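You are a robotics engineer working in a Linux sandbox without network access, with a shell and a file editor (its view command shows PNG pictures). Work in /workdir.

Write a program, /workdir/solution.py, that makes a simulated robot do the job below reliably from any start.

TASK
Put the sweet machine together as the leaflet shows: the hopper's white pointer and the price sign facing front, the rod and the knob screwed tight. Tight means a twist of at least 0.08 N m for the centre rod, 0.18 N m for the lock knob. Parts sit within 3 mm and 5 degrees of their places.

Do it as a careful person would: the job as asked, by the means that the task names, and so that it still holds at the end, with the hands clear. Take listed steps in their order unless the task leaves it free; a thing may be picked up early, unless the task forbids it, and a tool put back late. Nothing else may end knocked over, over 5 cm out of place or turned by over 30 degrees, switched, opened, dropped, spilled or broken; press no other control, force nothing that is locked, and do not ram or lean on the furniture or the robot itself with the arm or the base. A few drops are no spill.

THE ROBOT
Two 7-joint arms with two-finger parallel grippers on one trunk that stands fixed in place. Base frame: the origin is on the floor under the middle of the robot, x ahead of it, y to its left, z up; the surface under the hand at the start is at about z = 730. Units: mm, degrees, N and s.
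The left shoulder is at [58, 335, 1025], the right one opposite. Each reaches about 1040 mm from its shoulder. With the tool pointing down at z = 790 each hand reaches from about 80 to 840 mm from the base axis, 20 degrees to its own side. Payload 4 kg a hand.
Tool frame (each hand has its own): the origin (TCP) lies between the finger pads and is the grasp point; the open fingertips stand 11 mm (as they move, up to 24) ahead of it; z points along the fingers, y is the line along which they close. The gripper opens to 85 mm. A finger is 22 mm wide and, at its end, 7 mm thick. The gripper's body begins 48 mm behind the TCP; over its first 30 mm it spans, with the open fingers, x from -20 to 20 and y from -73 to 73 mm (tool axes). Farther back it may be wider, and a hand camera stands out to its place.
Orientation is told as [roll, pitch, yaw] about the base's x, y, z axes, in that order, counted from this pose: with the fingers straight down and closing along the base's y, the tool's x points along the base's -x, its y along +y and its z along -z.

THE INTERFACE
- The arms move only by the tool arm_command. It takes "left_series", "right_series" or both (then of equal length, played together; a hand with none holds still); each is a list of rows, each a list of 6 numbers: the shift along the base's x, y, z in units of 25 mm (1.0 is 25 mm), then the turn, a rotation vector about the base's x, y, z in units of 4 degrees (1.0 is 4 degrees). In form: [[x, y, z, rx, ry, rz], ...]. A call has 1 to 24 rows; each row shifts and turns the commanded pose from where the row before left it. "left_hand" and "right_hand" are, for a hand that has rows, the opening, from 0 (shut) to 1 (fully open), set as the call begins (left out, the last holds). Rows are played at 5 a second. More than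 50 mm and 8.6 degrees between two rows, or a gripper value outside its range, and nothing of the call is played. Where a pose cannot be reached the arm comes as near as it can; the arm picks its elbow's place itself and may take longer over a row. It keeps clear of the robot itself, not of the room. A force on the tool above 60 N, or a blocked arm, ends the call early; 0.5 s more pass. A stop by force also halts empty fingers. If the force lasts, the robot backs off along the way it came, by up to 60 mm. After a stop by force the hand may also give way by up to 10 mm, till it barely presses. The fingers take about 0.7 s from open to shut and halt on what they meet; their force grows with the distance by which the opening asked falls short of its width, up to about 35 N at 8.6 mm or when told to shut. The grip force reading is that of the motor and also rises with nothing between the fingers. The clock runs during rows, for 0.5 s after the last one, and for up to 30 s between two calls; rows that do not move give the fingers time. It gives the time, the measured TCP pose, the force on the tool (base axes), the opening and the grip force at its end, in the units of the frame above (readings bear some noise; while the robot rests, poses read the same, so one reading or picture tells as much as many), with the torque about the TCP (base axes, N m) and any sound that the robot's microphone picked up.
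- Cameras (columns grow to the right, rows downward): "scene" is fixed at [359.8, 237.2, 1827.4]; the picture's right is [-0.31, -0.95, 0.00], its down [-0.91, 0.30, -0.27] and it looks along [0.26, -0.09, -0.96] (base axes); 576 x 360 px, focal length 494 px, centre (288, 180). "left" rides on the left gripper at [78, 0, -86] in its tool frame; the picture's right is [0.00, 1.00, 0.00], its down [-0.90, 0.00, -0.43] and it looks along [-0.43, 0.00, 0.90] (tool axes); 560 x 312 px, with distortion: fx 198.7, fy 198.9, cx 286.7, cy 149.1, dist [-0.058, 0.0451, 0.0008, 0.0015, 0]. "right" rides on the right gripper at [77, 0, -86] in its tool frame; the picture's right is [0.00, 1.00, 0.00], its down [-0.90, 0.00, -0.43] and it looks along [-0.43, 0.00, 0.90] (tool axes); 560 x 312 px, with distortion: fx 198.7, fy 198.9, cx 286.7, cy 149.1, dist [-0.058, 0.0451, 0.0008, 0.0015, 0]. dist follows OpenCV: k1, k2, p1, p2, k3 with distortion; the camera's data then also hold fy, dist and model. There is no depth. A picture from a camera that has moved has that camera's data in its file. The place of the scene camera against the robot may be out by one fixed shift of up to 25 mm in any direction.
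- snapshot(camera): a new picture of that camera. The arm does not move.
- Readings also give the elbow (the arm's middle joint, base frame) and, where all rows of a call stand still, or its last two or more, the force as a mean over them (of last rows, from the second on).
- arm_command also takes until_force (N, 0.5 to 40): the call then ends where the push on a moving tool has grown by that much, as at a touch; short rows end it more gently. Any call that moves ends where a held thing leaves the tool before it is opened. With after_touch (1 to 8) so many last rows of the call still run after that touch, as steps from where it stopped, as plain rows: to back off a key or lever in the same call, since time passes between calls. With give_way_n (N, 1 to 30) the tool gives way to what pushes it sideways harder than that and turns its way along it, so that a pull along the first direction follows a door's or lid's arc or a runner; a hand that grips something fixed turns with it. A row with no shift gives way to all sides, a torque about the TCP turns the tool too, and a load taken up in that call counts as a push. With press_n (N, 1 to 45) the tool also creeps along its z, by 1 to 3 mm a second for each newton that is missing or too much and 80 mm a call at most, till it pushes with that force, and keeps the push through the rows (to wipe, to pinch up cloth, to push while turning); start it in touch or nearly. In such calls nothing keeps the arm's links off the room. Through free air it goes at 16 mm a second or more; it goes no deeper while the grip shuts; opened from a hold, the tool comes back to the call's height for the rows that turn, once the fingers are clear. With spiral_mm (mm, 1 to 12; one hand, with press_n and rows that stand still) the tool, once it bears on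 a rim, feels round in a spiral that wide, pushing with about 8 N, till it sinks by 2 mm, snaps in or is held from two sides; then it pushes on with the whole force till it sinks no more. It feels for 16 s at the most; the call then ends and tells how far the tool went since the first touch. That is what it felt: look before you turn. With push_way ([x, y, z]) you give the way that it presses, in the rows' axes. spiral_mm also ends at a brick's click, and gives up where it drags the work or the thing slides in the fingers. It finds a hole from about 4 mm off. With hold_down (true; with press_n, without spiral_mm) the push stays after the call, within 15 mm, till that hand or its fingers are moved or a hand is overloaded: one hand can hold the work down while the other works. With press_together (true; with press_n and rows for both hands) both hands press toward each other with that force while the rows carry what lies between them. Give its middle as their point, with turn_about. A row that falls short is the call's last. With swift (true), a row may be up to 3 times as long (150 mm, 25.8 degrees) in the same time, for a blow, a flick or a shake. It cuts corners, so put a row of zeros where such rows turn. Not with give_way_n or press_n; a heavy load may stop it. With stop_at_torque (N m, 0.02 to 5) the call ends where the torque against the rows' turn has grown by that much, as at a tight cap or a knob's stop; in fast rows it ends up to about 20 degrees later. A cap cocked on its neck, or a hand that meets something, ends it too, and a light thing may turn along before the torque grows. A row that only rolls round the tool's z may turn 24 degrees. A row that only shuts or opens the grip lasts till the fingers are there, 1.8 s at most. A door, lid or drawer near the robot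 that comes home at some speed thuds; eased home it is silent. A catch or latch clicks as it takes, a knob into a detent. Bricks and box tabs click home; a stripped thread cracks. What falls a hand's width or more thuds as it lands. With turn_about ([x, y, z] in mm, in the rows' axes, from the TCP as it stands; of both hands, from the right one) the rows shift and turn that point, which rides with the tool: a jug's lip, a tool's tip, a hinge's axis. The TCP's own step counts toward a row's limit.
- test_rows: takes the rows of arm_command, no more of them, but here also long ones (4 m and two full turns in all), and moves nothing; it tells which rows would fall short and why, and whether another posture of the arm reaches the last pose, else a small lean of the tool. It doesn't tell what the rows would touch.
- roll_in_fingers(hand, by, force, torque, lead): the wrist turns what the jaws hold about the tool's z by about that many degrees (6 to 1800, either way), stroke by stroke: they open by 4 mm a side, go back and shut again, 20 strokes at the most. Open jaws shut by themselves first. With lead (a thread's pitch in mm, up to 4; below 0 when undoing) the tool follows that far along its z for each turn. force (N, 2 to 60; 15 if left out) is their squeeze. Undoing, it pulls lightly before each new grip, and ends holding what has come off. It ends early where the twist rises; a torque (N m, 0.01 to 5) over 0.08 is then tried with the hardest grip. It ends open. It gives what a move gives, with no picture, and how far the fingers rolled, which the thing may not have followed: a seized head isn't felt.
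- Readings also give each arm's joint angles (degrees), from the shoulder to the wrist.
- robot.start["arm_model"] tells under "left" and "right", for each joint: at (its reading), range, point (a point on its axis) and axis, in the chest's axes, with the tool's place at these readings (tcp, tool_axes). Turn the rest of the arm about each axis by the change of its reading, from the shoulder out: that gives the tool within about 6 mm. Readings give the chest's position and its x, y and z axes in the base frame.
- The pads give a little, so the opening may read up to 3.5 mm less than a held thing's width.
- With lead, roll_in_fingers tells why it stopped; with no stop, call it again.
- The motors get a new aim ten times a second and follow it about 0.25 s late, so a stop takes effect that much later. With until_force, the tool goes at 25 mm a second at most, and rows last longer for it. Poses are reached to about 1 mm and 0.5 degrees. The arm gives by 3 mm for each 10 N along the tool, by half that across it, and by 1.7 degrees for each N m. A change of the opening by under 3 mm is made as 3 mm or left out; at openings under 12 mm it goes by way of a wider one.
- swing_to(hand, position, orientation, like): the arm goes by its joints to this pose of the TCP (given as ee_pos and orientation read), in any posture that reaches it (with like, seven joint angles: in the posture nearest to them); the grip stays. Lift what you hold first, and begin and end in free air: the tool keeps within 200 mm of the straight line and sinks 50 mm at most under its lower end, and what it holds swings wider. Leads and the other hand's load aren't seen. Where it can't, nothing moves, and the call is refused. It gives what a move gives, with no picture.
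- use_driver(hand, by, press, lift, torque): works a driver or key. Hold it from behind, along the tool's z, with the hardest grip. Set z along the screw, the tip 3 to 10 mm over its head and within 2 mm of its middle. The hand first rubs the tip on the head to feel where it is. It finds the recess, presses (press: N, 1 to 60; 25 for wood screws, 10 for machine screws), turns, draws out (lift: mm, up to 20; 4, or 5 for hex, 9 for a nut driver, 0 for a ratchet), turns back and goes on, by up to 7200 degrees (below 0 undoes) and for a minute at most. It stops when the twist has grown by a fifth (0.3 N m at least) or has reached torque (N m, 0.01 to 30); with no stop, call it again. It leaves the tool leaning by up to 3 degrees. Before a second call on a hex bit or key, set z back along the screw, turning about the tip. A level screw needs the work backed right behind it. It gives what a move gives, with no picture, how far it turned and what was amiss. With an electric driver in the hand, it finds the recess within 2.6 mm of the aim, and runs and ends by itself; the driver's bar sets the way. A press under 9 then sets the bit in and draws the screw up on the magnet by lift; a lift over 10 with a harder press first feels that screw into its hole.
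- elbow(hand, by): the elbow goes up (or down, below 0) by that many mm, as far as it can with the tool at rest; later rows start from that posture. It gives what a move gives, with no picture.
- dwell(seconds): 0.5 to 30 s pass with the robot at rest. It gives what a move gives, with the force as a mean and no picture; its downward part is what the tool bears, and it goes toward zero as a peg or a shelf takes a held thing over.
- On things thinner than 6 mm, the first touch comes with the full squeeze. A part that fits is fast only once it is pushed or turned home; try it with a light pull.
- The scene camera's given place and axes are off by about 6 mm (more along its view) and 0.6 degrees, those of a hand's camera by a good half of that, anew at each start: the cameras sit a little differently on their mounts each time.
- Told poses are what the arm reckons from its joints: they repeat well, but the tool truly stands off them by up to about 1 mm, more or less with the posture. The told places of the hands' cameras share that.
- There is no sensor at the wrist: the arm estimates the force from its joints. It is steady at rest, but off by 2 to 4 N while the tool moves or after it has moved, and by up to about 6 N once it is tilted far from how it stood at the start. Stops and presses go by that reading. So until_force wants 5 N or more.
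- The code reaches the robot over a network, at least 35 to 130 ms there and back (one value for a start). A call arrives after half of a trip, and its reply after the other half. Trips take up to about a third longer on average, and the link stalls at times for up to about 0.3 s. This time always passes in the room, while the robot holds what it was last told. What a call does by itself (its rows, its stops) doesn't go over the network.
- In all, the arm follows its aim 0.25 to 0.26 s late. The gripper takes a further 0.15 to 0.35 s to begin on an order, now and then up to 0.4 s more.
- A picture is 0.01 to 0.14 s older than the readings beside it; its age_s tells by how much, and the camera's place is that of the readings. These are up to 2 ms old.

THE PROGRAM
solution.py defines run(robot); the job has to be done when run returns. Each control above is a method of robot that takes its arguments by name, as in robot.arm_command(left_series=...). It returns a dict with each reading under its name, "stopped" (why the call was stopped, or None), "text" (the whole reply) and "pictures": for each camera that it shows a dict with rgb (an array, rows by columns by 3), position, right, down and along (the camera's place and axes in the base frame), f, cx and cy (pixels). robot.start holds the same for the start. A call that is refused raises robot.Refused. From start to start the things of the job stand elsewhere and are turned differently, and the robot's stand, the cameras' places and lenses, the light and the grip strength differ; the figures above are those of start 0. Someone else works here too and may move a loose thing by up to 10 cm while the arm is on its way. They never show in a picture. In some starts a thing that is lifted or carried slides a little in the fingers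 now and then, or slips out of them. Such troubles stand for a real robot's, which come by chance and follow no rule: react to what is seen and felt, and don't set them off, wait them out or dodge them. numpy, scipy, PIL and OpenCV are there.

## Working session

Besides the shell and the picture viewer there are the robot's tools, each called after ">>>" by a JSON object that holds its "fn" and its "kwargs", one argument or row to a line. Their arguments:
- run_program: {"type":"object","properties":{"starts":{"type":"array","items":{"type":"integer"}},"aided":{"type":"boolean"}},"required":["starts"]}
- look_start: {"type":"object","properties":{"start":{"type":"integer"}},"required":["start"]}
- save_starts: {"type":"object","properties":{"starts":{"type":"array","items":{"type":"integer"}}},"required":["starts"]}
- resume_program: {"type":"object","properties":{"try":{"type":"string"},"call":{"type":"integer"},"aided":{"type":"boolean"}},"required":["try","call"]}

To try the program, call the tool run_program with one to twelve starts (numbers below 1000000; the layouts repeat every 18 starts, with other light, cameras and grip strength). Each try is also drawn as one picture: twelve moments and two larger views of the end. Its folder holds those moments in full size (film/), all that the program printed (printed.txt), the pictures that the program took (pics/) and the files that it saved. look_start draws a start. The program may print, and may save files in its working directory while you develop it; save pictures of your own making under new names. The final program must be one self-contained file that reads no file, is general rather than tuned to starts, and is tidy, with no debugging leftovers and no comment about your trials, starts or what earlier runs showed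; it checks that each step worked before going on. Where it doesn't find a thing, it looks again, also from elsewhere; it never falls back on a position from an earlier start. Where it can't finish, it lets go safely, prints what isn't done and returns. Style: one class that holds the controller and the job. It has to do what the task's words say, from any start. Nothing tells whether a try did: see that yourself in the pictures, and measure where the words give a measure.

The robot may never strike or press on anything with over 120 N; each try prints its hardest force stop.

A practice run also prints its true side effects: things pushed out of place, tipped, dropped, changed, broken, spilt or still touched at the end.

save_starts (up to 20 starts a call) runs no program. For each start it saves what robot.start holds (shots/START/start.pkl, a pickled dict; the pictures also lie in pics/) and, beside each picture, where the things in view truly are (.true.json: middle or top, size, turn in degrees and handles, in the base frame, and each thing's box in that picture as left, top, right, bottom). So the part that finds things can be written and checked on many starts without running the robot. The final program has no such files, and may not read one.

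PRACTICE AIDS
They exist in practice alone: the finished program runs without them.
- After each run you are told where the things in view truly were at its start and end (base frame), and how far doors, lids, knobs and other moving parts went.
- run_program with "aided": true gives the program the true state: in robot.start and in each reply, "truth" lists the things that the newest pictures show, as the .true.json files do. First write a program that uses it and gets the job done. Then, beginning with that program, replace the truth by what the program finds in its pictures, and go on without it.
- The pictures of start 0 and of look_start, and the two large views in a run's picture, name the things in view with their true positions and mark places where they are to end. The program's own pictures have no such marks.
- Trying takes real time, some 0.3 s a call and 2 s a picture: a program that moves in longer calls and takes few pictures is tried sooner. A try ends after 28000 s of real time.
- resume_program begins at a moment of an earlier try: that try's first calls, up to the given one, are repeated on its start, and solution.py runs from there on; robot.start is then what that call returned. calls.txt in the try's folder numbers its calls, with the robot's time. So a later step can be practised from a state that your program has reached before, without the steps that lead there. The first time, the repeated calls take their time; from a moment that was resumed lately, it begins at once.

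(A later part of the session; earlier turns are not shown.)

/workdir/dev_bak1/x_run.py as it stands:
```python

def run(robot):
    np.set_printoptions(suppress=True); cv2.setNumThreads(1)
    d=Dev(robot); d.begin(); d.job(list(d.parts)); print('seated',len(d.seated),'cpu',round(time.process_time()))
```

```bash
cd /workdir && cat dev/e_plan.py; cat dev/x_dev.py dev/x_run.py; cat tmp/l.sh
```

```text
# ---------------------------------------------------------------- reaching and planning

HANDS = ("left", "right")


def other_hand(hand):
    return HANDS[hand == "left"]


def side_of(hand):
    return 1 if hand == "left" else -1


def looking_at(point, facing, lean, span):
    """The tool's pose whose camera has the point before it, over the fingers."""
    return shift(*point) @ turn("z", facing) @ turn("y", lean) @ DOWN @ shift(*-(CAMERA + span * SIGHT))


def make_arm(model, chest):
    shoulder, elbow, wrist = np.array(model["point"])[[1, 3, 5]]
    return Record(shoulder=shoulder + chest, upper=norm(elbow - shoulder), fore=norm(wrist - elbow),
                  hand=norm(np.array(model["tcp"]) - wrist),
                  roll_sign=-np.sign(np.dot(model["axis"][6], model["tool_axes"][2])))


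def posture(arm, poses):
    """With the elbow up: the wrist's distance from the shoulder, its bearing, its bend and the hand's roll."""
    pointing = poses[..., :3, 2]
    span = poses[..., :3, 3] - arm.hand * pointing - arm.shoulder
    reach = norm(span)
    along = np.minimum((reach ** 2 + arm.upper ** 2 - arm.fore ** 2) / (2 * reach), arm.upper)[..., None]
    above = np.cross(unit(span), unit(np.cross(UP, span)))
    forearm = unit(span - along * unit(span) - np.sqrt(arm.upper ** 2 - along ** 2) * above)
    hinge = np.cross(forearm, pointing)
    bend = np.arctan2(norm(hinge), (forearm * pointing).sum(-1))
    roll = np.arctan2((poses[..., :3, 0] * hinge).sum(-1), -(poses[..., :3, 1] * hinge).sum(-1))
    return reach, np.degrees(np.arctan2(span[..., 1], span[..., 0])), np.degrees(bend), np.degrees(roll)


def strain(arm, poses, rolling=True):
    """How near the poses are to the arm's limits: 0 at ease, infinite out of reach."""
    reach, bearing, bend, roll = posture(arm, poses)
    total = 0.0
    for value, easy, limit in ((reach, 680, 727), (-reach, -330, -270), (bend, 95, 114), (-bend, -30, -12),
                               (np.abs(roll) * rolling, 125, 166), (np.abs(bearing), 80, 110)):
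        share = np.maximum(value - easy, 0) / (limit - easy)
        total = total + np.where(share > 1, np.inf, 2 * share ** 2)
    return total


def within_reach(arm, pose, reach=715.0):
    """The pose, drawn level toward the shoulder as far as the arm needs."""
    span = pose[:3, 3] - arm.hand * pose[:3, 2] - arm.shoulder
    excess = norm(span[:2]) - np.sqrt(max(reach ** 2 - span[2] ** 2, 0))
    return shift(*-unit(span[:2]) * max(excess, 0)) @ pose


def to_coordinates(arm, pose, roll=None):
    """Position, lean and turn of the tool, the turn counted as the last joint makes it."""
    _, bearing, _, usual = posture(arm, pose)
    lean = unit(np.cross(-UP, pose[:3, 2]))[:2] * np.degrees(np.arccos(np.clip(-pose[2, 2], -1, 1)))
    wound = bearing + 180 + (usual if roll is None else roll)
    facing = heading(-(twist([0, 0, 0, *-lean, 0]) @ pose)[:2, 0])
    return np.r_[pose[:3, 3], lean, wound + wrap(facing - wound)]


def from_coordinates(values):
    return twist([*values[:5], 0]) @ turn("z", values[5]) @ DOWN


def sweep(corners, step=40.0, angle=8.0):
    """Poses along the straight lines between coordinates."""
    poses = []
    for a, b in zip(corners, corners[1:]):
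        count = int(np.ceil(max(norm((b - a)[:3]) / step, norm((b - a)[3:]) / angle)))
        poses += [from_coordinates(a + (b - a) * (k + 1) / count) for k in range(count)]
    return poses


def room(bodies, obstacles, enough=20.0):
    """The least gap between any of the placed bodies and the obstacles or the table."""
    gap = enough
    for body, pose in bodies:
        points = apply(pose, body.points)
        low, high = points.min(0), points.max(0)
        gap = min(gap, low[2] - TABLE)
        for other, where in obstacles:
            centre = apply(where, (other.low + other.high) / 2)
            if norm(centre - np.clip(centre, low, high)) < norm(other.high - other.low) / 2 + gap:
                gap = clearance(body, pose, other, where, gap)
    return gap


def route(arm, start, roll, end, load, obstacles):
    """A way of the tool from start to end that keeps its load, (body, pose in the tool), clear."""
    first, last = to_coordinates(arm, start, roll), to_coordinates(arm, end)

    def gap_at(pose):
        return room([(body, pose @ offset) for body, offset in load], obstacles, 30.0)

    at_ends = gap_at(start), gap_at(end)
    best = None
    for detour, height in itertools.product((0, 150), range(0, 401, 50)):
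        corners = [first]
        for share, values in ((0, first), (0.5, (first + last) / 2), (1, last)):
            raised = np.r_[values[0] - detour * (share == 0.5), values[1], max(values[2], TABLE + height), values[3:]]
            raised[:3] = within_reach(arm, from_coordinates(raised), 722)[:3, 3]
            corners.append(raised)
        corners.append(last)
        poses = sweep(corners, 15.0, 6.0)
        if not poses:
            return []
        if np.isinf(strain(arm, np.array(poses), rolling=False)).any():
            continue
        worst = np.inf
        for pose in poses:
            wanted = min(25.0, *(gap - 1 + max(norm((pose - there)[:2, 3]) - 5, 0) / 3
                                 for gap, there in zip(at_ends, (start, end))))
            worst = min(worst, gap_at(pose) - wanted)
            if worst < -15:
                break
        if worst >= 0:
            return sweep(corners)
        if worst >= -15 and (best is None or worst > best[0]):
            best = worst, corners
    return sweep(best[1]) if best else None


def cheapest_chain(taking, leaving, goals, legs=3):
    """The cheapest carries from place 0 to a goal, as (from, way, to); costs are by place and way."""
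    arrival = np.r_[0.0, np.full(len(taking) - 1, np.inf)]
    steps, best = [], (np.inf, None, None)
    for leg in range(legs):
        holding = arrival[:, None] + taking
        options = holding.min(0) + leaving + 6.0
        arrival = options.min(1)
        steps.append((holding.argmin(0), options.argmin(1)))
        goal = goals[arrival[goals].argmin()]
        if arrival[goal] < best[0]:
            best = arrival[goal], leg, goal
        if best[0] < 6.0 * (leg + 2):
            break
    if best[1] is None:
        return None
    chain, place = [], best[2]
    for sources, ways in steps[best[1]::-1]:
        chain.insert(0, (sources[ways[place]], ways[place], place))
        place = chain[0][0]
    return chain


def plan(arms, part, pose, seat, spots, obstacles, hands=HANDS):
    """The first carry of the best plan that brings the part to its seat, if need be by way of free spots."""
    ways = [(hand, grasp) for hand in hands for grasp in part.grasps]
    facings = ALL_ROUND if len(part.turns) < len(ALL_ROUND) else (0,)
    places = [pose] + [seat @ turn("z", angle) for angle in part.turns]
    goals = np.arange(1, len(places))
    places += [shift(*spot) @ turn("z", angle) @ rest for spot in spots for angle in facings for rest in part.stands]
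    tools = np.array(places)[:, None] @ np.array([grasp.pose for _, grasp in ways])
    drops = np.array([max(grasp.ledge + 1.5 - part.seat[2, 3] - grasp.lowest, 0) for _, grasp in ways])
    tools[goals, :, 2, 3] += np.minimum(drops, part.entry)
    canted = np.array([shift(z=abs(angle) / 3) @ tools[0] @ turn("x", angle) for angle in (0, -8, 8)])
    costs = np.where([way[0] == "left" for way in ways], *(strain(arms[hand], canted) for hand in HANDS))
    cants = (costs + [[0], [9], [9]]).argmin(0)
    tools[0] = canted[cants, range(len(ways))]
    raised, drawn_back = tools.copy(), tools @ shift(z=-STANDOFF)
    raised[..., 2, 3] += LIFT
    raised[goals, :, 2, 3] += part.entry + HOVER - LIFT - np.minimum(drops, part.entry)
    leaning = np.degrees(np.arccos(np.clip(-tools[..., 2, 2], -1, 1)))
    leaving = np.where(leaning > 54, np.inf, (leaning / 25) ** 2 + (leaning / 38) ** 6)
    taking = np.zeros_like(leaving)
    for hand in hands:
        own = np.array([way[0] == hand for way in ways])
        leaving[:, own] += np.maximum(strain(arms[hand], tools[:, own]), strain(arms[hand], raised[:, own]))
        taking[:, own] = strain(arms[hand], drawn_back[:, own]) / 2
    taking += leaving
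    if part.screwed:
        for (angle, most), hand in itertools.product(((-65, 4), (-35, np.inf), (35, np.inf), (65, 4)), hands):
            own = np.ix_(goals, [way[0] == hand for way in ways])
            turned = shift(z=6) @ about(seat[:3, 3], angle) @ tools[own]
            leaving[own] += np.minimum(strain(arms[hand], turned) / 2, most)
    taking[0] += 9 * (cants > 0)
    taking[goals], leaving[0] = np.inf, np.inf
    leaving[goals] += np.where(np.isinf(drops), np.inf, [grasp.cost for _, grasp in ways])
    same = np.unique(np.round(tools[..., :3, 1:] @ [100, 37, 1] + 0.123, 1).reshape(-1, 3), axis=0,
                     return_inverse=True)[1].reshape(taking.shape)
    checked = set()
    while chain := cheapest_chain(taking, leaving, goals):
        fresh = [(place, way) for source, way, target in chain for place in (source, target)
                 if same[place, way] not in checked]
        if not fresh:
            _, way, target = chain[0]
            return Record(hand=ways[way][0], grasp=ways[way][1], approach=inverse(pose) @ tools[0, way],
                          target=places[target], final=target in goals, drop=drops[way] if target in goals else 0.0,
                          legs=len(chain))
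        place, way = fresh[0]
        grasp, tool = ways[way][1], tools[place, way]
        bodies = [(gripper_shape(round(grasp.opening)), there) for there in (tool, raised[place, way])]
        bodies += [(gripper_shape(round(grasp.width)), tool), (gripper_shape(85), drawn_back[place, way]),
                   (gripper_shape(round(grasp.opening)), tool @ shift(z=-30))]
        gap = room(bodies, obstacles, 8.0)
        twins = same == same[place, way]
        checked.add(same[place, way])
        for costs in (taking, leaving):
            costs[twins] += np.inf if gap < 1 else 3 * (1 - gap / 8) ** 2
    return None


# ---------------------------------------------------------------- feeling for a seat
# The chances are kept on a grid of errors in x, y and yaw.

ERRORS = np.stack(np.meshgrid(*[np.linspace(-6, 6, 41)] * 2, np.linspace(-5, 5, 21), indexing="ij"), -1)


def first_chances(centre, angle, spreads):
    """Chances round a centre, with spreads along the heading angle, across it and in yaw."""
    return (1 + (((ERRORS - centre) @ turn("z", angle)[:3, :3] / spreads) ** 2).sum(-1) / 4) ** -3.5


def after_miss(chances, tried, keyed):
    return chances * (1 - 0.9 * np.exp(-(((ERRORS - tried) * [1 / 0.85, 1 / 0.85, keyed / 1.3]) ** 2).sum(-1) ** 2))


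def likeliest(chances, keyed):
    summed = gaussian_filter(chances, (1.2, 1.2, 0.8 * keyed))
    return ERRORS[np.unravel_index(summed.argmax(), summed.shape)]


import pickle, os, time, inspect, traceback
LOG=open('log.txt','w',buffering=1)
def log(*a): print(*a,file=LOG)
def r1(a): return np.round(a,1).tolist()
TN={'sweet machine base':'base','parts block':'block'}
class Dev(Assembler):
    def __init__(s, robot):
        s.ncall=0; s.T={}; s.npic=0; s.pecks={}
        Assembler.__init__(s,robot)
        s.take_truth(robot.start)
    def take_truth(s,r):
        for t in r.get('truth') or []: s.T[TN.get(t['name'],t['name'])]=t
    def call(s,control,**a):
        r=Assembler.call(s,control,**a); s.ncall+=1
        if control=='snapshot': s.take_truth(r)
        h=a.get('hand') or a.get('camera') or ('left' if 'left_series' in a else 'right')
        extra={k:v for k,v in r.items() if not k.startswith(('left_','right_','chest')) and k not in('text','pictures','truth','t','stopped','taken') and 'joints allow' not in k}
        opts={k:(round(v,2) if isinstance(v,float) else v) for k,v in a.items() if not k.endswith('series')}
        if control not in('snapshot','dwell'):
            log(f"   #{s.ncall} t={s.state['t']} {h[0]} {control[:5]} n={len(a.get(h+'_series',[]))} {opts or ''} -> {s.state[h+'_ee_pos']} F{s.state[h+'_contact_force']} M{s.state[h+'_moment']} o={s.state[h+'_opening']} q={[int(x) for x in s.state[h+'_joint angles']]} {(r['stopped'] or '')[:70]} {({k:v for k,v in extra.items() if not k.startswith('stop')}) or ''}")
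        return r
    def view_in(s,reply,hand):
        v=Assembler.view_in(s,reply,hand)
        fr=[f.function for f in inspect.stack(0)[1:8] if f.function not in('look','<listcomp>','wrapped','run','assemble','mount')]
        pic=dict(reply['pictures'][hand]); pic.update(cam=hand,tag='<'.join(dict.fromkeys(fr))+' '+getattr(s,'cur',''),truth=reply.get('truth'),state={k:v for k,v in s.state.items() if k not in('pictures','text','truth','arm_model')},
            poses=dict(s.poses),seated=dict(s.seated),held=s.held and dict(vars(s.held),grasp=None),call=s.ncall,cams={h:c.error.copy() for h,c in s.cameras.items()})
        with open('shots.pkl','ab') as f: pickle.dump(pic,f)
        log('  PIC',s.npic,hand,pic['tag']); s.npic+=1
        return v
    def err(s,n,pose):
        if n not in s.T or pose is None: return ''
        t=s.T[n]; b=s.things[n].body; mid=np.array([30.7,-25.4,75]) if n=='base' else b.middle
        return f"err {r1(apply(pose,mid)-t['centre'])} dyaw {wrap(heading(pose[:2,0])-t['yaw'],max(s.things[n].period,1e-3)):.0f} tilt {np.degrees(np.arccos(np.clip(pose[2,2],-1,1))):.0f}/{t['tilt']}"
    def rel(s,n):
        if n not in s.T or 'base' not in s.T: return ''
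        t=s.T[n]; p=s.parts[n]; b=s.T['base']; B=shift(*b['centre'])@turn('z',b['yaw'])@shift(-30.7,25.4,-75)
        return f"TRUE off {r1(apply(inverse(B@p.seat),t['centre'])-p.body.middle)} yaw {wrap(t['yaw']-b['yaw']):.0f} tilt {t['tilt']}"
    def calibrate(s,views):
        log('COARSE',s.err('base',s.poses['base'])); Assembler.calibrate(s,views); log('CAL',s.err('base',s.poses['base']),[r1(c.error) for c in s.cameras.values()])
    def candidates(s,name,sheets,guesses=()):
        f=Assembler.candidates(s,name,sheets,guesses)
        log('  CAND',name,[(round(float(sc),2),np.int32(apply(p,s.things[name].body.middle)).tolist()) for sc,p in f[:4]]); return f
    def decide(s,name,found,views):
        s.cur=name; ok=Assembler.decide(s,name,found,views); e=s.err(name,s.poses.get(name)); log('DECIDE',name,ok,e); return ok
    def relocate(s,name):
        try: Assembler.relocate(s,name)
        finally: t=s.T.get(name,{}); print('  relocated',name,t.get('centre'),t.get('yaw'),t.get('tilt'),s.err(name,s.poses.get(name)))
    def confirm(s,name,views):
        try: Assembler.confirm(s,name,views)
        finally: log('  CONFIRM',name,s.err(name,s.poses.get(name)))
    def take(s,name,c):
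        s.cur=name; log('PLAN',name,c.hand,'legs',c.legs,'drop',c.drop,'call',s.ncall); Assembler.take(s,name,c)
    def machine_in(s,view,cover):
        b,sh=Assembler.machine_in(s,view,cover); log(f'  MACHINE {sh:.2f}',s.err('base',b)); return b,sh
    def measure(s,name,pose,views,pivot,*a):
        p,sh=Assembler.measure(s,name,pose,views,pivot,*a)
        log(f'  MEASURE {name} {sh:.2f} step',r1(difference(np.eye(4),inverse(pivot)@p@inverse(pose)@pivot)),s.err(name,p),'| seen off',r1(difference(s.parts[name].seat@shift(*s.parts[name].body.middle),inverse(s.poses['base'])@p@shift(*s.parts[name].body.middle))),s.rel(name)); return p,sh
    def lower(s,hand,goal,beyond=3.0):
        left=Assembler.lower(s,hand,goal,beyond); n=s.held.name; s.pecks[n]=s.pecks.get(n,0)+1
        log(f'  LOWER {n} left {left:.1f} tried',r1(difference(np.eye(4),inverse(s.poses['base']@s.parts[n].seat)@s.tool(hand)@s.held.offset)),'F',s.state[hand+'_contact_force']); return left
    def check(s,name,*a):
        try: Assembler.check(s,name,*a)
        finally: log('CHECK',name,name in s.seated,s.rel(name))
    def get_clear(s):
        log('TROUBLE',traceback.format_exc().strip().split('\n')[-1]); Assembler.get_clear(s)
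_fit=refine
def refine(views,body,pose,blockers,*a):
    r=_fit(views,body,pose,blockers,*a)
    if a: log(f'    refine {len(views)} {r[1]:.2f}',r1(difference(pose@shift(*body.middle),r[0]@shift(*body.middle))))
    return r
_badge=badge_shown
def badge_shown(*a):
    r=_badge(*a); log(f'    badge {r:.2f}'); return r


def run(robot):
    np.set_printoptions(suppress=True); cv2.setNumThreads(1)
    d=Dev(robot); d.assemble(); print('pecks',{k[:7]:v for k,v in d.pecks.items() if v>2},'pics',d.npic,'cpu',round(time.process_time()))
#!/bin/bash
# usage: l.sh run from-pattern nlines [all]
f=runs/$1/log.txt; n=$(grep -n -m1 -E "$2" $f | cut -d: -f1)
if [ -z "$4" ]; then tail -n +$n $f | grep -v "^   #" | grep -v -E "refine|badge|CONFIRM" ; else tail -n +$n $f; fi | head -$3 | sed -E 's/, /,/g; s/ dyaw -?0//; s/ tilt [01]\/0//; s/<run_path>.Trouble//' | cut -c1-${W:-200}
```

```bash
cd /workdir && sed -n 1,330p dev/g_ctl.py
```

```text
# ---------------------------------------------------------------- the robot and the job

SURVEY = np.array([(520, 440), (700, 330), (480, 220), (660, 90), (480, -40)])
THREAD = 6 * 360
PITCH = 1.0


class Trouble(Exception):
    """A step did not work."""


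class Assembler:
    def __init__(self, robot):
        self.robot = robot
        self.state = dict(robot.start)
        self.arms = {hand: make_arm(robot.start["arm_model"][hand], robot.start["chest position"]) for hand in HANDS}
        self.aims = {hand: self.tool(hand) for hand in HANDS}
        self.cameras = {hand: Record(error=np.zeros(7)) for hand in HANDS}
        self.parts = catalogue()
        self.things = fixtures() | self.parts
        self.poses = {}  # of the things on the table
        self.seated = {}  # the poses of the mounted parts in the base's frame
        self.missing = {}  # where things that have to be found again were last
        self.held = None
        self.working = "left"
        self.parked = set()
        self.table = None  # an outline within which there is table for sure

    # ------------------------------------------------------------ moving

    def call(self, control, **arguments):
        try:
            reply = getattr(self.robot, control)(**arguments)
        except self.robot.Refused as refusal:
            raise Trouble(f"refused: {refusal}") from refusal
        self.state.update(reply)
        return reply

    def tool(self, hand):
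        pose = shift(*self.state[hand + "_ee_pos"])
        pose[:3, :3] = Rotation.from_euler("xyz", self.state[hand + "_orientation"], degrees=True).as_matrix()
        return pose @ DOWN

    def opening(self, hand):
        return self.state[hand + "_opening"]

    def play(self, hand, poses, opening=None, **options):
        """Takes the tool through the poses; gives why it stopped early, if it did."""
        rows = [(difference(a, b) / [25, 25, 25, 4, 4, 4]).tolist() for a, b in zip([self.aims[hand]] + poses, poses)]
        if opening is not None:
            options[hand + "_hand"] = float(np.clip(opening / 85, 0, 1))
        size = int(np.ceil(len(rows) / np.ceil(len(rows) / 24)))
        for first in range(0, len(rows), size):
            reply = self.call("arm_command", **{hand + "_series": rows[first:first + size]}, **options)
            stop = reply["stopped"] or (any("out of reach" in key for key in reply) and "fell short")
            self.aims[hand] = self.tool(hand) if stop else poses[min(first + size, len(rows)) - 1]
            if stop and "left the tool" in stop:
                raise Trouble("it slipped from the fingers")
            if stop:
                return stop
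        return None

    def glide(self, hand, target, step=30.0, angle=6.0, **options):
        start = self.aims[hand]
        change = difference(start, target)
        count = max(1, int(np.ceil(max(norm(change[:3]) / step, norm(change[3:]) / angle))))
        poses = []
        for share in np.arange(1, count + 1) / count:
            pose = twist(change * share)
            pose[:3, :3] = pose[:3, :3] @ start[:3, :3]
            poses.append(shift(*start[:3, 3]) @ pose)
        return self.play(hand, poses, **options)

    def rest(self, hand):
        """Lets the arm come to rest and counts further moves from where it truly stands."""
        self.call("dwell", seconds=0.5)
        self.aims[hand] = self.tool(hand)

    def settle(self, hand, target, within=0.4, tries=3):
        """Brings the tool onto a near target, as exactly as it goes."""
        for _ in range(tries):
            error = difference(self.tool(hand), target)
            if norm(error[:3]) < within and norm(error[3:]) < within:
                return
            self.glide(hand, target, step=10)
            self.rest(hand)

    def lower(self, hand, goal, beyond=3.0):
        """Lowers the tool gently to the goal, or beyond, till it touches; gives how far it stays over the goal."""
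        self.glide(hand, shift(z=-beyond) @ goal, step=1.0, until_force=6)
        self.rest(hand)
        return self.tool(hand)[2, 3] - goal[2, 3]

    def grip(self, hand, opening):
        self.play(hand, [self.aims[hand]], opening)
        return self.opening(hand)

    def placed(self, without=None):
        """The bodies on the table and in the machine, with their poses."""
        poses = dict(self.poses)
        if "base" in poses and without != "base":
            poses |= {name: poses["base"] @ seat for name, seat in self.seated.items()}
        return [(self.things[name].body, pose) for name, pose in poses.items() if name != without]

    def load(self, hand):
        """The bodies that move with the tool, with their poses in it."""
        load = [(gripper_shape(round(self.opening(hand))), np.eye(4))]
        if self.held and self.held.hand == hand:
            load.append((self.parts[self.held.name].body, self.held.offset))
        return load

    def obstacles(self, hand):
        """What is in this hand's way, the other hand and its forearm included."""
        other = other_hand(hand)
        tool = self.tool(other)
        wrist = tool[:3, 3] - self.arms[other].hand * tool[:3, 2]
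        way = unit(np.array(self.state[other + "_elbow"]) - wrist)
        forearm = shift(*wrist) @ turn("z", heading(way)) @ turn("y", np.degrees(np.arccos(way[2])))
        return self.placed() + [(body, tool @ offset) for body, offset in self.load(other)] + [
            (LIMB, forearm), (LIMB, tool @ shift(z=-470))]

    def travel(self, hand, target, opening=None):
        """Goes to the target through free air, and opens the fingers there."""
        self.parked.discard(hand)
        for _ in range(3):
            roll = self.state[hand + "_joint angles"][6] * self.arms[hand].roll_sign
            poses = route(self.arms[hand], self.aims[hand], roll, target, self.load(hand), self.obstacles(hand))
            if poses is None:
                raise Trouble(f"no free way for the {hand} hand")
            stop = self.play(hand, poses + [target])
            if stop not in (None, "fell short"):
                raise Trouble(stop)
            if stop or abs(self.state[hand + "_joint angles"][2]) > 40:
                self.call("elbow", hand=hand, by=200)
                self.aims[hand] = self.tool(hand)
            if stop is None:
                if opening is not None and abs(opening - self.opening(hand)) > 3:
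                    self.grip(hand, opening)
                return
        raise Trouble(f"the {hand} hand does not get there")

    def park(self, hand):
        side = side_of(hand)
        self.travel(hand, shift(420, side * 520, TABLE + 330) @ turn("z", 180 + side * 27) @ DOWN, 85)
        self.parked.add(hand)

    def use(self, hand):
        """Makes room for this hand to work."""
        if other_hand(hand) not in self.parked:
            self.park(other_hand(hand))
        self.working = hand

    # ------------------------------------------------------------ looking

    def view_in(self, reply, hand):
        return make_view(reply["pictures"][hand], self.cameras[hand], self.tool(hand), self.opening(hand))

    def look(self, hand):
        self.rest(hand)
        return self.view_in(self.call("snapshot", camera=hand), hand)

    def viewpoints(self, hand, point, span, leans=range(-20, 51, 10)):
        """Free tool poses that show the point from about that far, one for each side, the easiest first."""
        found, obstacles = [], self.obstacles(hand)
        for facing in range(0, 360, 30):
            poses = np.array([looking_at(point, facing, lean, span + more) for more in (0, 40, 80) for lean in leans])
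            costs = strain(self.arms[hand], poses) + [more + (lean / 30) ** 2 for more in range(3) for lean in leans]
            for cost, pose in sorted(zip(costs, poses), key=lambda pair: pair[0]):
                if np.isfinite(cost) and room([(gripper_shape(85), pose)], obstacles, 35.0) >= 35:
                    found.append(Record(cost=cost, pose=pose, facing=facing, side=-turn("z", facing)[:3, 0]))
                    break
        return sorted(found, key=lambda viewpoint: viewpoint.cost)

    def look_round(self, point, span, count, hand=None):
        """Views of the point from several sides."""
        if hand is None:
            hand = min(HANDS, key=lambda hand: norm(point - self.arms[hand].shoulder) - 100 * (hand == self.working))
        self.use(hand)
        viewpoints = self.viewpoints(hand, point, span, range(-10, 51, 10))
        chosen, views = viewpoints[:1], []
        while len(chosen) < min(count, len(viewpoints)):
            chosen.append(max(viewpoints, key=lambda one: min(
                abs(wrap(one.facing - other.facing)) or -np.inf for other in chosen) - 8 * one.cost))
        for viewpoint in sorted(chosen, key=lambda one: to_coordinates(self.arms[hand], one.pose)[5]):
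            self.travel(hand, viewpoint.pose, 85)
            views.append(self.look(hand))
        return views

    def look_from(self, hand, point, side, span, leans):
        """A view of the point from as near that side as the hand gets; the idle hand keeps to its own half."""
        viewpoints = [one for one in self.viewpoints(hand, point, span, leans)
                      if hand == self.working or one.side[1] * side_of(hand) > 0.4]
        views = []
        for viewpoint in sorted(viewpoints, key=lambda one: one.cost - 6 * one.side @ side)[:3]:
            with contextlib.suppress(Trouble):
                self.travel(hand, viewpoint.pose, 85)
                views.append(self.look(hand))
                break
        if hand != self.working:
            self.use(self.working)
        return views

    def scan(self, offset=(0, 0)):
        """Views of the whole table from high up."""
        views = []
        for hand in HANDS:
            self.use(hand)
            side = side_of(hand)
            for x, y in (SURVEY + offset) * [1, side] + [0, min(60 * side, 0)]:
                self.travel(hand, within_reach(self.arms[hand], looking_at((x, y, TABLE), 90 * side, 18, 430)), 85)
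                views.append(self.look(hand))
        return views

    # ------------------------------------------------------------ finding things

    def survey(self):
        """Finds the base, corrects the cameras' mounts on it, and finds all else."""
        views = [self.view_in(self.robot.start, hand) for hand in HANDS] + self.scan()
        sheets = [lay_out(view, WORKTOP, 6.0) for view in views]
        for name in ("base", "leaflet"):
            self.poses[name] = self.candidates(name, sheets)[0][1]
        self.calibrate(views)
        sheets = [lay_out(view, WORKTOP, 3.0) for view in views]
        found = {}
        for name in SEARCH_ORDER:
            found[name] = self.candidates(name, sheets)
            self.poses[name] = found[name][0][1]
        for name in SEARCH_ORDER:
            if not self.decide(name, found[name], views):
                self.missing[name] = self.poses.pop(name)
        self.table = cv2.convexHull(np.float32([pose[:2, 3] for name, pose in self.poses.items() if name != "leaflet"]))

    def calibrate(self, views):
        guess, body = upright(self.poses["base"]), self.things["base"].body
        for hand in HANDS[::-1]:
            views = views + self.look_round(apply(guess, [20, -25, 40]), 260, 4, hand)

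        def place(x):
            self.cameras["left"].error, self.cameras["right"].error = x[3:10], x[10:]
            return [guess @ shift(*x[:2]) @ turn("z", x[2])] * len(views)

        x, share = fit([(view, body, ()) for view in views], place, [10, 10, 5] + [3, 3, 4, 0.4, 0.4, 0.4, 0.3] * 2,
                       (4, 4, 3, 3, 2, 2, 1.5, 1.5, 1, 1, 0.8, 0.8))
        if share < 0.35:
            raise Trouble("the base is not found")
        self.poses["base"] = place(x)[0]

    def candidates(self, name, sheets, guesses=()):
        thing = self.things[name]
        guesses = [*guesses, *(self.poses["block"] @ berth for berth in thing.berths if "block" in self.poses)]
        return search(sheets, thing.body, thing.rests, thing.period, self.placed(name), guesses)

    def candidates_near(self, name, point, radius, span, guesses=()):
        views = self.look_round(point, span, 3)
        sheets = [lay_out(view, point[:2] + [[-radius], [radius]], 3.0) for view in views]
        return self.candidates(name, sheets, guesses) if views else [], views

    def decide(self, name, found, views):
        """Settles on one of the candidates, after closer looks if they leave a doubt. Tells whether there was one."""
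        thing, looked, closer = self.things[name], [], []
        if convincing(thing, found) and self.orient(name, found[0][1], views):
            return True
        for score, pose in found:
            middle = apply(pose, thing.body.middle)
            if len(looked) < 3 and score > 0.6 * found[0][0] and all(norm(middle - other) > 50 for other in looked):
                looked.append(middle)
                self.poses[name] = pose
                radius = norm(thing.body.high - thing.body.low) + middle[2] - TABLE
                near, views = self.candidates_near(name, middle, radius, 240, [pose])
                closer += [(score, pose, views) for score, pose in near[:1]]
                if near and near[0][0] > 0.55:
                    break
        score, pose, views = max(closer, key=lambda entry: entry[0], default=(0, None, None))
        if score > 0.33:
            self.orient(name, pose, views)
        return score > 0.33

    def orient(self, name, pose, views):
        """Notes the thing's pose, choosing among its twins by its badge. Tells whether no doubt is left."""
        thing = self.things[name]
        self.poses[name] = pose
        if not thing.badge:
            return True
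        before = self.missing.get(name, pose)
        twins = sorted((pose @ twin for twin in thing.badge.twins), key=lambda twin: norm(difference(before, twin)[3:]))
        shown = [badge_shown(views, thing, twin, self.placed(name)) for twin in twins]
        self.poses[name] = twins[np.argmax(np.array(shown) - np.arange(len(twins)) / 1000)]
        return max(shown) > 0.1

    def relocate(self, name):
        """Looks for a missing thing round where it was last, then all over the table."""
        last = apply(self.missing[name], self.things[name].body.middle)
        done = self.decide(name, *self.candidates_near(name, np.r_[last[:2], TABLE + 20], 210, 340,
                                                       [self.missing[name]]))
        for offset in ((0, 0), (-130, 60), (70, -60)):
            if not done:
                self.poses.pop(name, None)
                views = self.scan(offset)
                done = self.decide(name, self.candidates(name, [lay_out(view, WORKTOP, 3.0) for view in views]), views)
        if not done:
            self.poses.pop(name, None)
            raise LookupError(f"the {name} is not found")
        del self.missing[name]

    def confirm(self, name, views):
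        """Refines a part's pose from near views; the last of them has to show it where it is expected."""
        body, before, others = self.parts[name].body, self.poses[name], self.placed(name)
        pose, _ = refine(views, body, before, others, (4, 4, 0.6, 0.7, 0.7, 5), (5, 4, 3, 2, 1.5, 1, 1))
        _, share = refine(views[-1:], body, pose, others, (0.5,) * 6, (1.5, 1.2))
        if share < 0.4 or norm(apply(pose, body.middle) - apply(before, body.middle)) > 8:
            self.missing[name] = self.poses.pop(name)
            raise Trouble("it is not where it was")
        self.poses[name] = pose

    def machine_in(self, view, cover):
        """The base's pose as this view shows it and the parts on it, and the share of their edges met."""
        items = [(self.things["base"].body, np.eye(4))]
        items += [(self.parts[name].body, seat) for name, seat in self.seated.items()]
        base = upright(self.poses["base"])
        sightings = [(view, body, cover + [(other, base @ seat) for other, seat in items if other is not body])
                     for body, _ in items]
        x, share = fit(sightings, lambda x: [base @ twist([*x[:3], 0, 0, x[3]]) @ seat for _, seat in items],
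                       (2, 2, 0.7, 1), (4, 3, 2, 1.5, 1, 1, 0.8))
        return base @ twist([*x[:3], 0, 0, x[3]]), share

    def measure(self, name, pose, views, pivot, prior, starts, cover=()):
        """Fits the machine and a part at it. Gives the part's pose as the first view has it, and the lesser share.
```

```bash
cd /workdir && sed -n 331,640p dev/g_ctl.py
```

```text
        The part may have moved about the pivot, a pose, by about the prior from one of the starts.
        """
        body, cover = self.parts[name].body, list(cover)
        bases, shares = zip(*(self.machine_in(view, cover + [(body, pose)]) for view in views))
        if max(shares) > 0.25:
            self.poses["base"] = bases[0]
        elif len(views) > 1:
            self.missing["base"] = self.poses["base"]
            raise Trouble("the base is not where it was")
        frames = [base @ inverse(bases[0]) for base in bases]
        sightings = [(view, body, cover * (view is not views[0]) + self.placed(name)) for view in views]
        pose, share = fit_part(sightings, frames, pose, pivot, prior, starts)
        return pose, min(share, max(shares))

    def measure_held(self, helped=False):
        """Finds how the part lies in the fingers and where the machine is, with the other hand's help if need be."""
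        held, part = self.held, self.parts[self.held.name]
        views, tool = [self.look(held.hand)], self.tool(held.hand)
        if helped:
            side = tool[:3, 1] * np.sign(tool[1, 1]) * -side_of(held.hand) - self.poses["base"][:3, 1] * bool(part.badge)
            views += self.look_from(other_hand(held.hand), apply(tool @ held.offset, part.body.middle), unit(side), 280,
                                    (-45, -35, -25))
        cover = [(gripper_shape(round(self.opening(held.hand))), tool)]
        pose, share = self.measure(held.name, tool @ held.offset, views, tool, (3, 0.7, 3, 1.5, 4, 2.5), SLIDES, cover)
        if share < 0.38 and not helped:
            return self.measure_held(True)
        if share < 0.22:
            raise Trouble("it does not lie in the fingers as it should")
        held.offset = inverse(tool) @ pose
        if part.badge and part.slim and helped:
            shown = [badge_shown(views, part, pose @ twin, cover + self.placed()) for twin in part.badge.twins]
            if max(shown) > max(shown[0], 0) + 0.06:
                twin = part.badge.twins[np.argmax(shown)]
                held.offset, held.origin = held.offset @ twin, held.origin @ twin
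                raise Trouble("it is the wrong way round")
        return None

    def free_spots(self, name):
        """Places on the table, among where the parts lay, with room for this part."""
        grid = np.array(list(itertools.product(range(250, 850, 15), range(-600, 600, 15), [TABLE + 4])), float)
        grid = grid[[cv2.pointPolygonTest(self.table, point[:2], True) > 10 for point in grid]]
        body = self.parts[name].body
        free = np.min([distance(other.solids, apply(inverse(pose), grid)) for other, pose in self.placed(name)], 0)
        free -= norm((body.high - body.low)[:2]) / 2
        spots = []
        for _ in range(4):
            best = np.argmax(np.minimum(free, 70) - norm(grid[:, :2] - [500, -50]) / 20)
            if free[best] < 20:
                break
            spots.append(grid[best, :2])
            free[norm(grid - grid[best]) < 120] = -np.inf
        return spots

    # ------------------------------------------------------------ handling parts

    def take(self, name, carry):
        hand, grasp = carry.hand, carry.grasp
        self.use(hand)
        self.travel(hand, self.poses[name] @ carry.approach @ shift(z=-STANDOFF), 85)
        views = [self.look(hand)]
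        self.confirm(name, views)
        self.grip(hand, grasp.opening)
        self.glide(hand, self.poses[name] @ carry.approach @ shift(z=-25), step=4, until_force=10)
        self.confirm(name, views + [self.look(hand)])
        origin = self.poses[name]
        target = origin @ carry.approach
        self.settle(hand, target @ shift(z=-25), 0.7, 2)
        self.missing[name] = self.poses.pop(name)
        self.glide(hand, target, step=2, until_force=8)
        self.rest(hand)
        if norm(difference(self.tool(hand), target)[:3]) > 3:
            raise Trouble("the fingers meet something")
        self.settle(hand, target, 0.7, 2)
        if not -4.5 < self.grip(hand, grasp.width - 13) - grasp.width < 3:
            raise Trouble("the fingers miss it")
        self.held = Record(name=name, hand=hand, grasp=grasp, offset=inverse(grasp.pose), origin=origin,
                           width=self.opening(hand))
        del self.missing[name]
        if self.glide(hand, shift(z=self.way_out()) @ target, step=4, until_force=25):
            raise Trouble("it does not come free")

    def way_out(self):
        """How far the held part has to rise to be free of the table or the machine."""
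        part = self.parts[self.held.name]
        x, y, z = apply(inverse(self.poses["base"] @ part.seat) @ self.tool(self.held.hand), self.held.offset[:3, 3])
        return max(part.entry + HOVER - z, 5) if np.hypot(x, y) < 15 and z > -10 else LIFT

    def holding(self):
        return abs(self.opening(self.held.hand) - self.held.width) < min(3, self.held.width / 2)

    def bring(self, pose):
        """Carries the held part to a pose: up first, then across."""
        hand, target = self.held.hand, pose @ inverse(self.held.offset)
        raised = shift(z=max(target[2, 3] - self.aims[hand][2, 3], 0)) @ self.aims[hand]
        self.travel(hand, within_reach(self.arms[hand], raised, 722))
        self.travel(hand, target)
        if not self.holding():
            raise Trouble("it slipped from the fingers")

    def let_go(self, way):
        """Opens the fingers and draws them away by a shift in the base's axes."""
        hand = self.held.hand
        self.grip(hand, self.held.grasp.opening)
        self.held = None
        self.glide(hand, shift(*way) @ self.aims[hand], step=5, until_force=15)

    def put_down(self, pose):
        held, body = self.held, self.parts[self.held.name].body
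        self.bring(shift(z=30) @ pose)
        view = self.look(held.hand)
        seen, _ = fit_part([(view, body, ())], [np.eye(4)], view.tool @ held.offset, view.tool,
                           (2, 0.7, 2, 1.5, 4, 1.5), SLIDES)
        held.offset = inverse(view.tool) @ seen
        goal = pose @ inverse(held.offset)
        self.glide(held.hand, shift(z=15) @ goal, step=5, until_force=8)
        self.lower(held.hand, goal, 6.0)
        self.poses[held.name] = pose
        self.let_go(-50 * goal[:3, 2])

    def put_in(self, carry):
        name, hand = self.held.name, self.held.hand
        part, seat = self.parts[name], inverse(self.poses["base"]) @ carry.target
        self.bring(shift(z=part.entry + HOVER) @ carry.target)
        self.insert(seat, carry.drop)
        if part.screwed:
            self.screw(hand)
        self.let_go((max(part.entry - carry.drop, 25) + HOVER) * UP)
        self.missing[name] = self.poses["base"] @ seat
        self.check(name, hand, seat, carry.drop)

    def insert(self, seat, drop):
        """Lowers the held part to its seat, or drop over it. Where it catches, it is lifted and tried a little aside."""
        held, hand, part = self.held, self.held.hand, self.parts[self.held.name]
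        keyed, foot = part.period > 1, part.body.corners[part.body.corners[:, 2] < 3]
        self.measure_held(part.slim)
        angle = heading((inverse(self.poses["base"] @ seat) @ self.tool(hand))[:2, 0])
        chances = first_chances(0, angle, (1.5, 0.8, 0.8 if keyed else 0.1))
        caught, home = part.entry + 1, drop + (2.0 if drop else 2.8)
        if part.screwed:
            aside = shift(*4.5 * unit(self.tool(hand)[:2, 1])) @ self.poses["base"] @ seat @ inverse(held.offset)
            self.settle(hand, shift(z=part.entry + 6) @ aside)
            caught = self.lower(hand, aside, 0.0)
            home = caught - 2.3
            self.glide(hand, shift(z=4) @ self.aims[hand])
        for peck in range(40):
            x, y, yaw = likeliest(chances, keyed)
            frame, offset = self.poses["base"] @ seat, held.offset
            goal = frame @ shift(x, y) @ turn("z", yaw) @ inverse(offset)
            self.settle(hand, shift(z=caught + 3) @ goal, tries=2)
            left = self.lower(hand, goal, 0.5 - drop if drop else 3.0)
            if not self.holding():
                raise Trouble("it slipped from the fingers")
            reached = inverse(frame) @ self.tool(hand)
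            if left < home and not part.screwed:
                self.measure_held()
                heights = apply(reached @ held.offset, foot)[:, 2]
                pushed_up = (heights - apply(reached @ offset, foot)[:, 2]).max()
                left = min(left + max(pushed_up - 0.7, 0), heights.max() - 0.5)
            if left < home:
                return
            tried = difference(np.eye(4), reached @ offset)[[0, 1, 5]]
            if keyed and left < min(caught, part.entry) - 8:
                chances = first_chances(tried, angle, (0.7, 0.6, 1.5))
            chances, caught = after_miss(chances, tried, keyed), left
            self.glide(hand, shift(z=3.5) @ self.aims[hand])
            if peck % 5 == 1 and not part.screwed:
                self.measure_held(peck % 10 == 6)
        raise Trouble("it does not go in")

    def swing_of(self, hand, axis):
        """The turns about the axis, from the tool's pose, between which the hand can go; a multiple of 60 apart."""
        tool, load, obstacles = self.tool(hand), gripper_shape(50), self.placed()
        ends = []
        for way in (-10, 10):
            angle = 0
            while abs(angle) < 300:
                pose = about(axis, angle + way) @ tool
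                if strain(self.arms[hand], pose) > 2.6 or room([(load, shift(z=8) @ pose)], obstacles, 5.0) < 3:
                    break
                angle += way
            ends.append(angle)
        stroke = min((ends[1] - ends[0]) // 60 * 60, 240)
        if not stroke:
            raise Trouble("no room to turn")
        first = np.clip(stroke / 2, ends[0] + stroke, ends[1])
        return first, first - stroke

    def turn_hand(self, hand, start, axis, angles, sink=0.0, step=8.0, **options):
        """Turns the tool, from its start pose, between two angles about the upright axis."""
        count = max(1, int(np.ceil(abs(angles[1] - angles[0]) / step)))
        poses = [shift(z=-sink * share) @ about(axis, angles[0] + (angles[1] - angles[0]) * share) @ start
                 for share in np.arange(1, count + 1) / count]
        return self.play(hand, poses, **options)

    def screw(self, hand):
        """Turns the held part down its thread, stroke by stroke, till it stands fast in the fingers."""
        part, start, width = self.parts[self.held.name], self.tool(hand), self.opening(hand)
        axis = (start @ self.held.offset)[:3, 3]
        first, last = self.swing_of(hand, axis)
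        angle, turned, twists = 0, 0, []
        while turned < THREAD + 1400:
            if angle == last:
                self.grip(hand, width + 12)
                self.turn_hand(hand, start, axis, (last, first), step=20, swift=True)
                self.rest(hand)
                self.settle(hand, about(axis, first) @ start, 1.0)
                self.grip(hand, 0)
                if not self.holding():
                    raise Trouble("it is not on its thread")
                angle = first
            step = min(angle - last, 20 if turned > THREAD - 600 else 120)
            sink = step / 360 * PITCH * (turned < THREAD + 180)
            jammed = self.turn_hand(hand, start, axis, (angle, angle - step), sink, stop_at_torque=0.7)
            if jammed and turned < THREAD - 360:
                raise Trouble("it jams on its thread")
            start, angle, turned = shift(z=-sink) @ start, angle - step, turned + step
            if turned > THREAD - 600:
                twists.append(self.state[hand + "_moment"][2])
            spread = part.flats and turned > THREAD - 360 and self.opening(hand) > width + 0.8
            slipping = turned > THREAD + 420 and np.mean(twists[-12:]) > np.mean(twists[:12]) + 0.1
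            if jammed or spread or slipping:
                return
        raise Trouble("it does not get tight")

    def check(self, name, hand, seat, drop):
        """Looks whether the part that was let go sits in its seat; looks from more sides before saying no."""
        part, views = self.parts[name], [self.look(hand)]
        for sides in ([(0, -1)], [(1, -0.3), (-1, -0.3)]):
            expected = self.poses[name] = self.poses["base"] @ seat
            for side in sides:
                views += self.look_from(hand, apply(expected, part.body.middle), self.poses["base"][:3, :2] @ side, 200,
                                        (-20, -10, 0))
            del self.poses[name]
            pose, share = self.measure(name, expected, views, expected, (1, 1, 2, 2, 2, 2),
                                       MISFITS + [(0, 0, height, 0, 0, 0) for height in np.arange(18, drop + 4, 6)])
            error = difference(*(there @ shift(*part.body.middle) for there in (self.poses["base"] @ seat, pose)))
            if share > 0.3 and norm(error[:3]) < 2.8 and norm(error[3:5]) < 3.8 and abs(error[5]) < 4.5:
                self.seated[name] = inverse(self.poses["base"]) @ pose
                del self.missing[name]
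                return
        if share > 0.3:
            self.poses[name] = pose
            del self.missing[name]
        raise Trouble("it does not sit right")

    # ------------------------------------------------------------ the job

    def get_clear(self):
        """After a trouble: puts back what is still held and draws the hand away."""
        hand = self.working
        self.use(hand)
        self.rest(hand)
        if self.held and self.holding():
            try:
                if not self.glide(hand, shift(z=self.way_out()) @ self.aims[hand], step=2, until_force=12):
                    self.put_down(self.held.origin)
            except Trouble:
                self.rest(hand)
        if self.held:
            self.missing[self.held.name] = self.tool(hand) @ self.held.offset
            self.held = None
        self.grip(hand, self.opening(hand) + 14)
        self.glide(hand, self.aims[hand] @ shift(z=-40), step=5, until_force=15)
        raised = shift(z=max(TABLE + 250 - self.aims[hand][2, 3], 20)) @ self.aims[hand]
        self.glide(hand, within_reach(self.arms[hand], raised), step=20)

    def mount(self, name):
        part = self.parts[name]
        for _ in range(12):
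            try:
                for thing in ("base", name):
                    if thing in self.missing:
                        self.relocate(thing)
                carry = plan(self.arms, part, self.poses[name], self.poses["base"] @ part.seat, self.free_spots(name),
                             self.placed(name))
                if carry is None:
                    raise LookupError(f"there is no way to take the {name}")
                self.take(name, carry)
                if carry.final:
                    self.put_in(carry)
                    return
                self.put_down(carry.target)
            except Trouble as trouble:
                print(f"{name}: {trouble}; trying again")
                self.get_clear()
        raise LookupError(f"the {name} cannot be mounted")

    def assemble(self):
        try:
            self.survey()
            for name in self.parts:
                self.mount(name)
            print("The sweet machine is together.")
        except (Trouble, LookupError) as trouble:
            print(f"Stopped: {trouble}. Not mounted:", ", ".join(name for name in self.parts if name not in self.seated))
        try:
            self.park(self.working)
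        except Trouble as trouble:
            print("The hand is not parked:", trouble)
```

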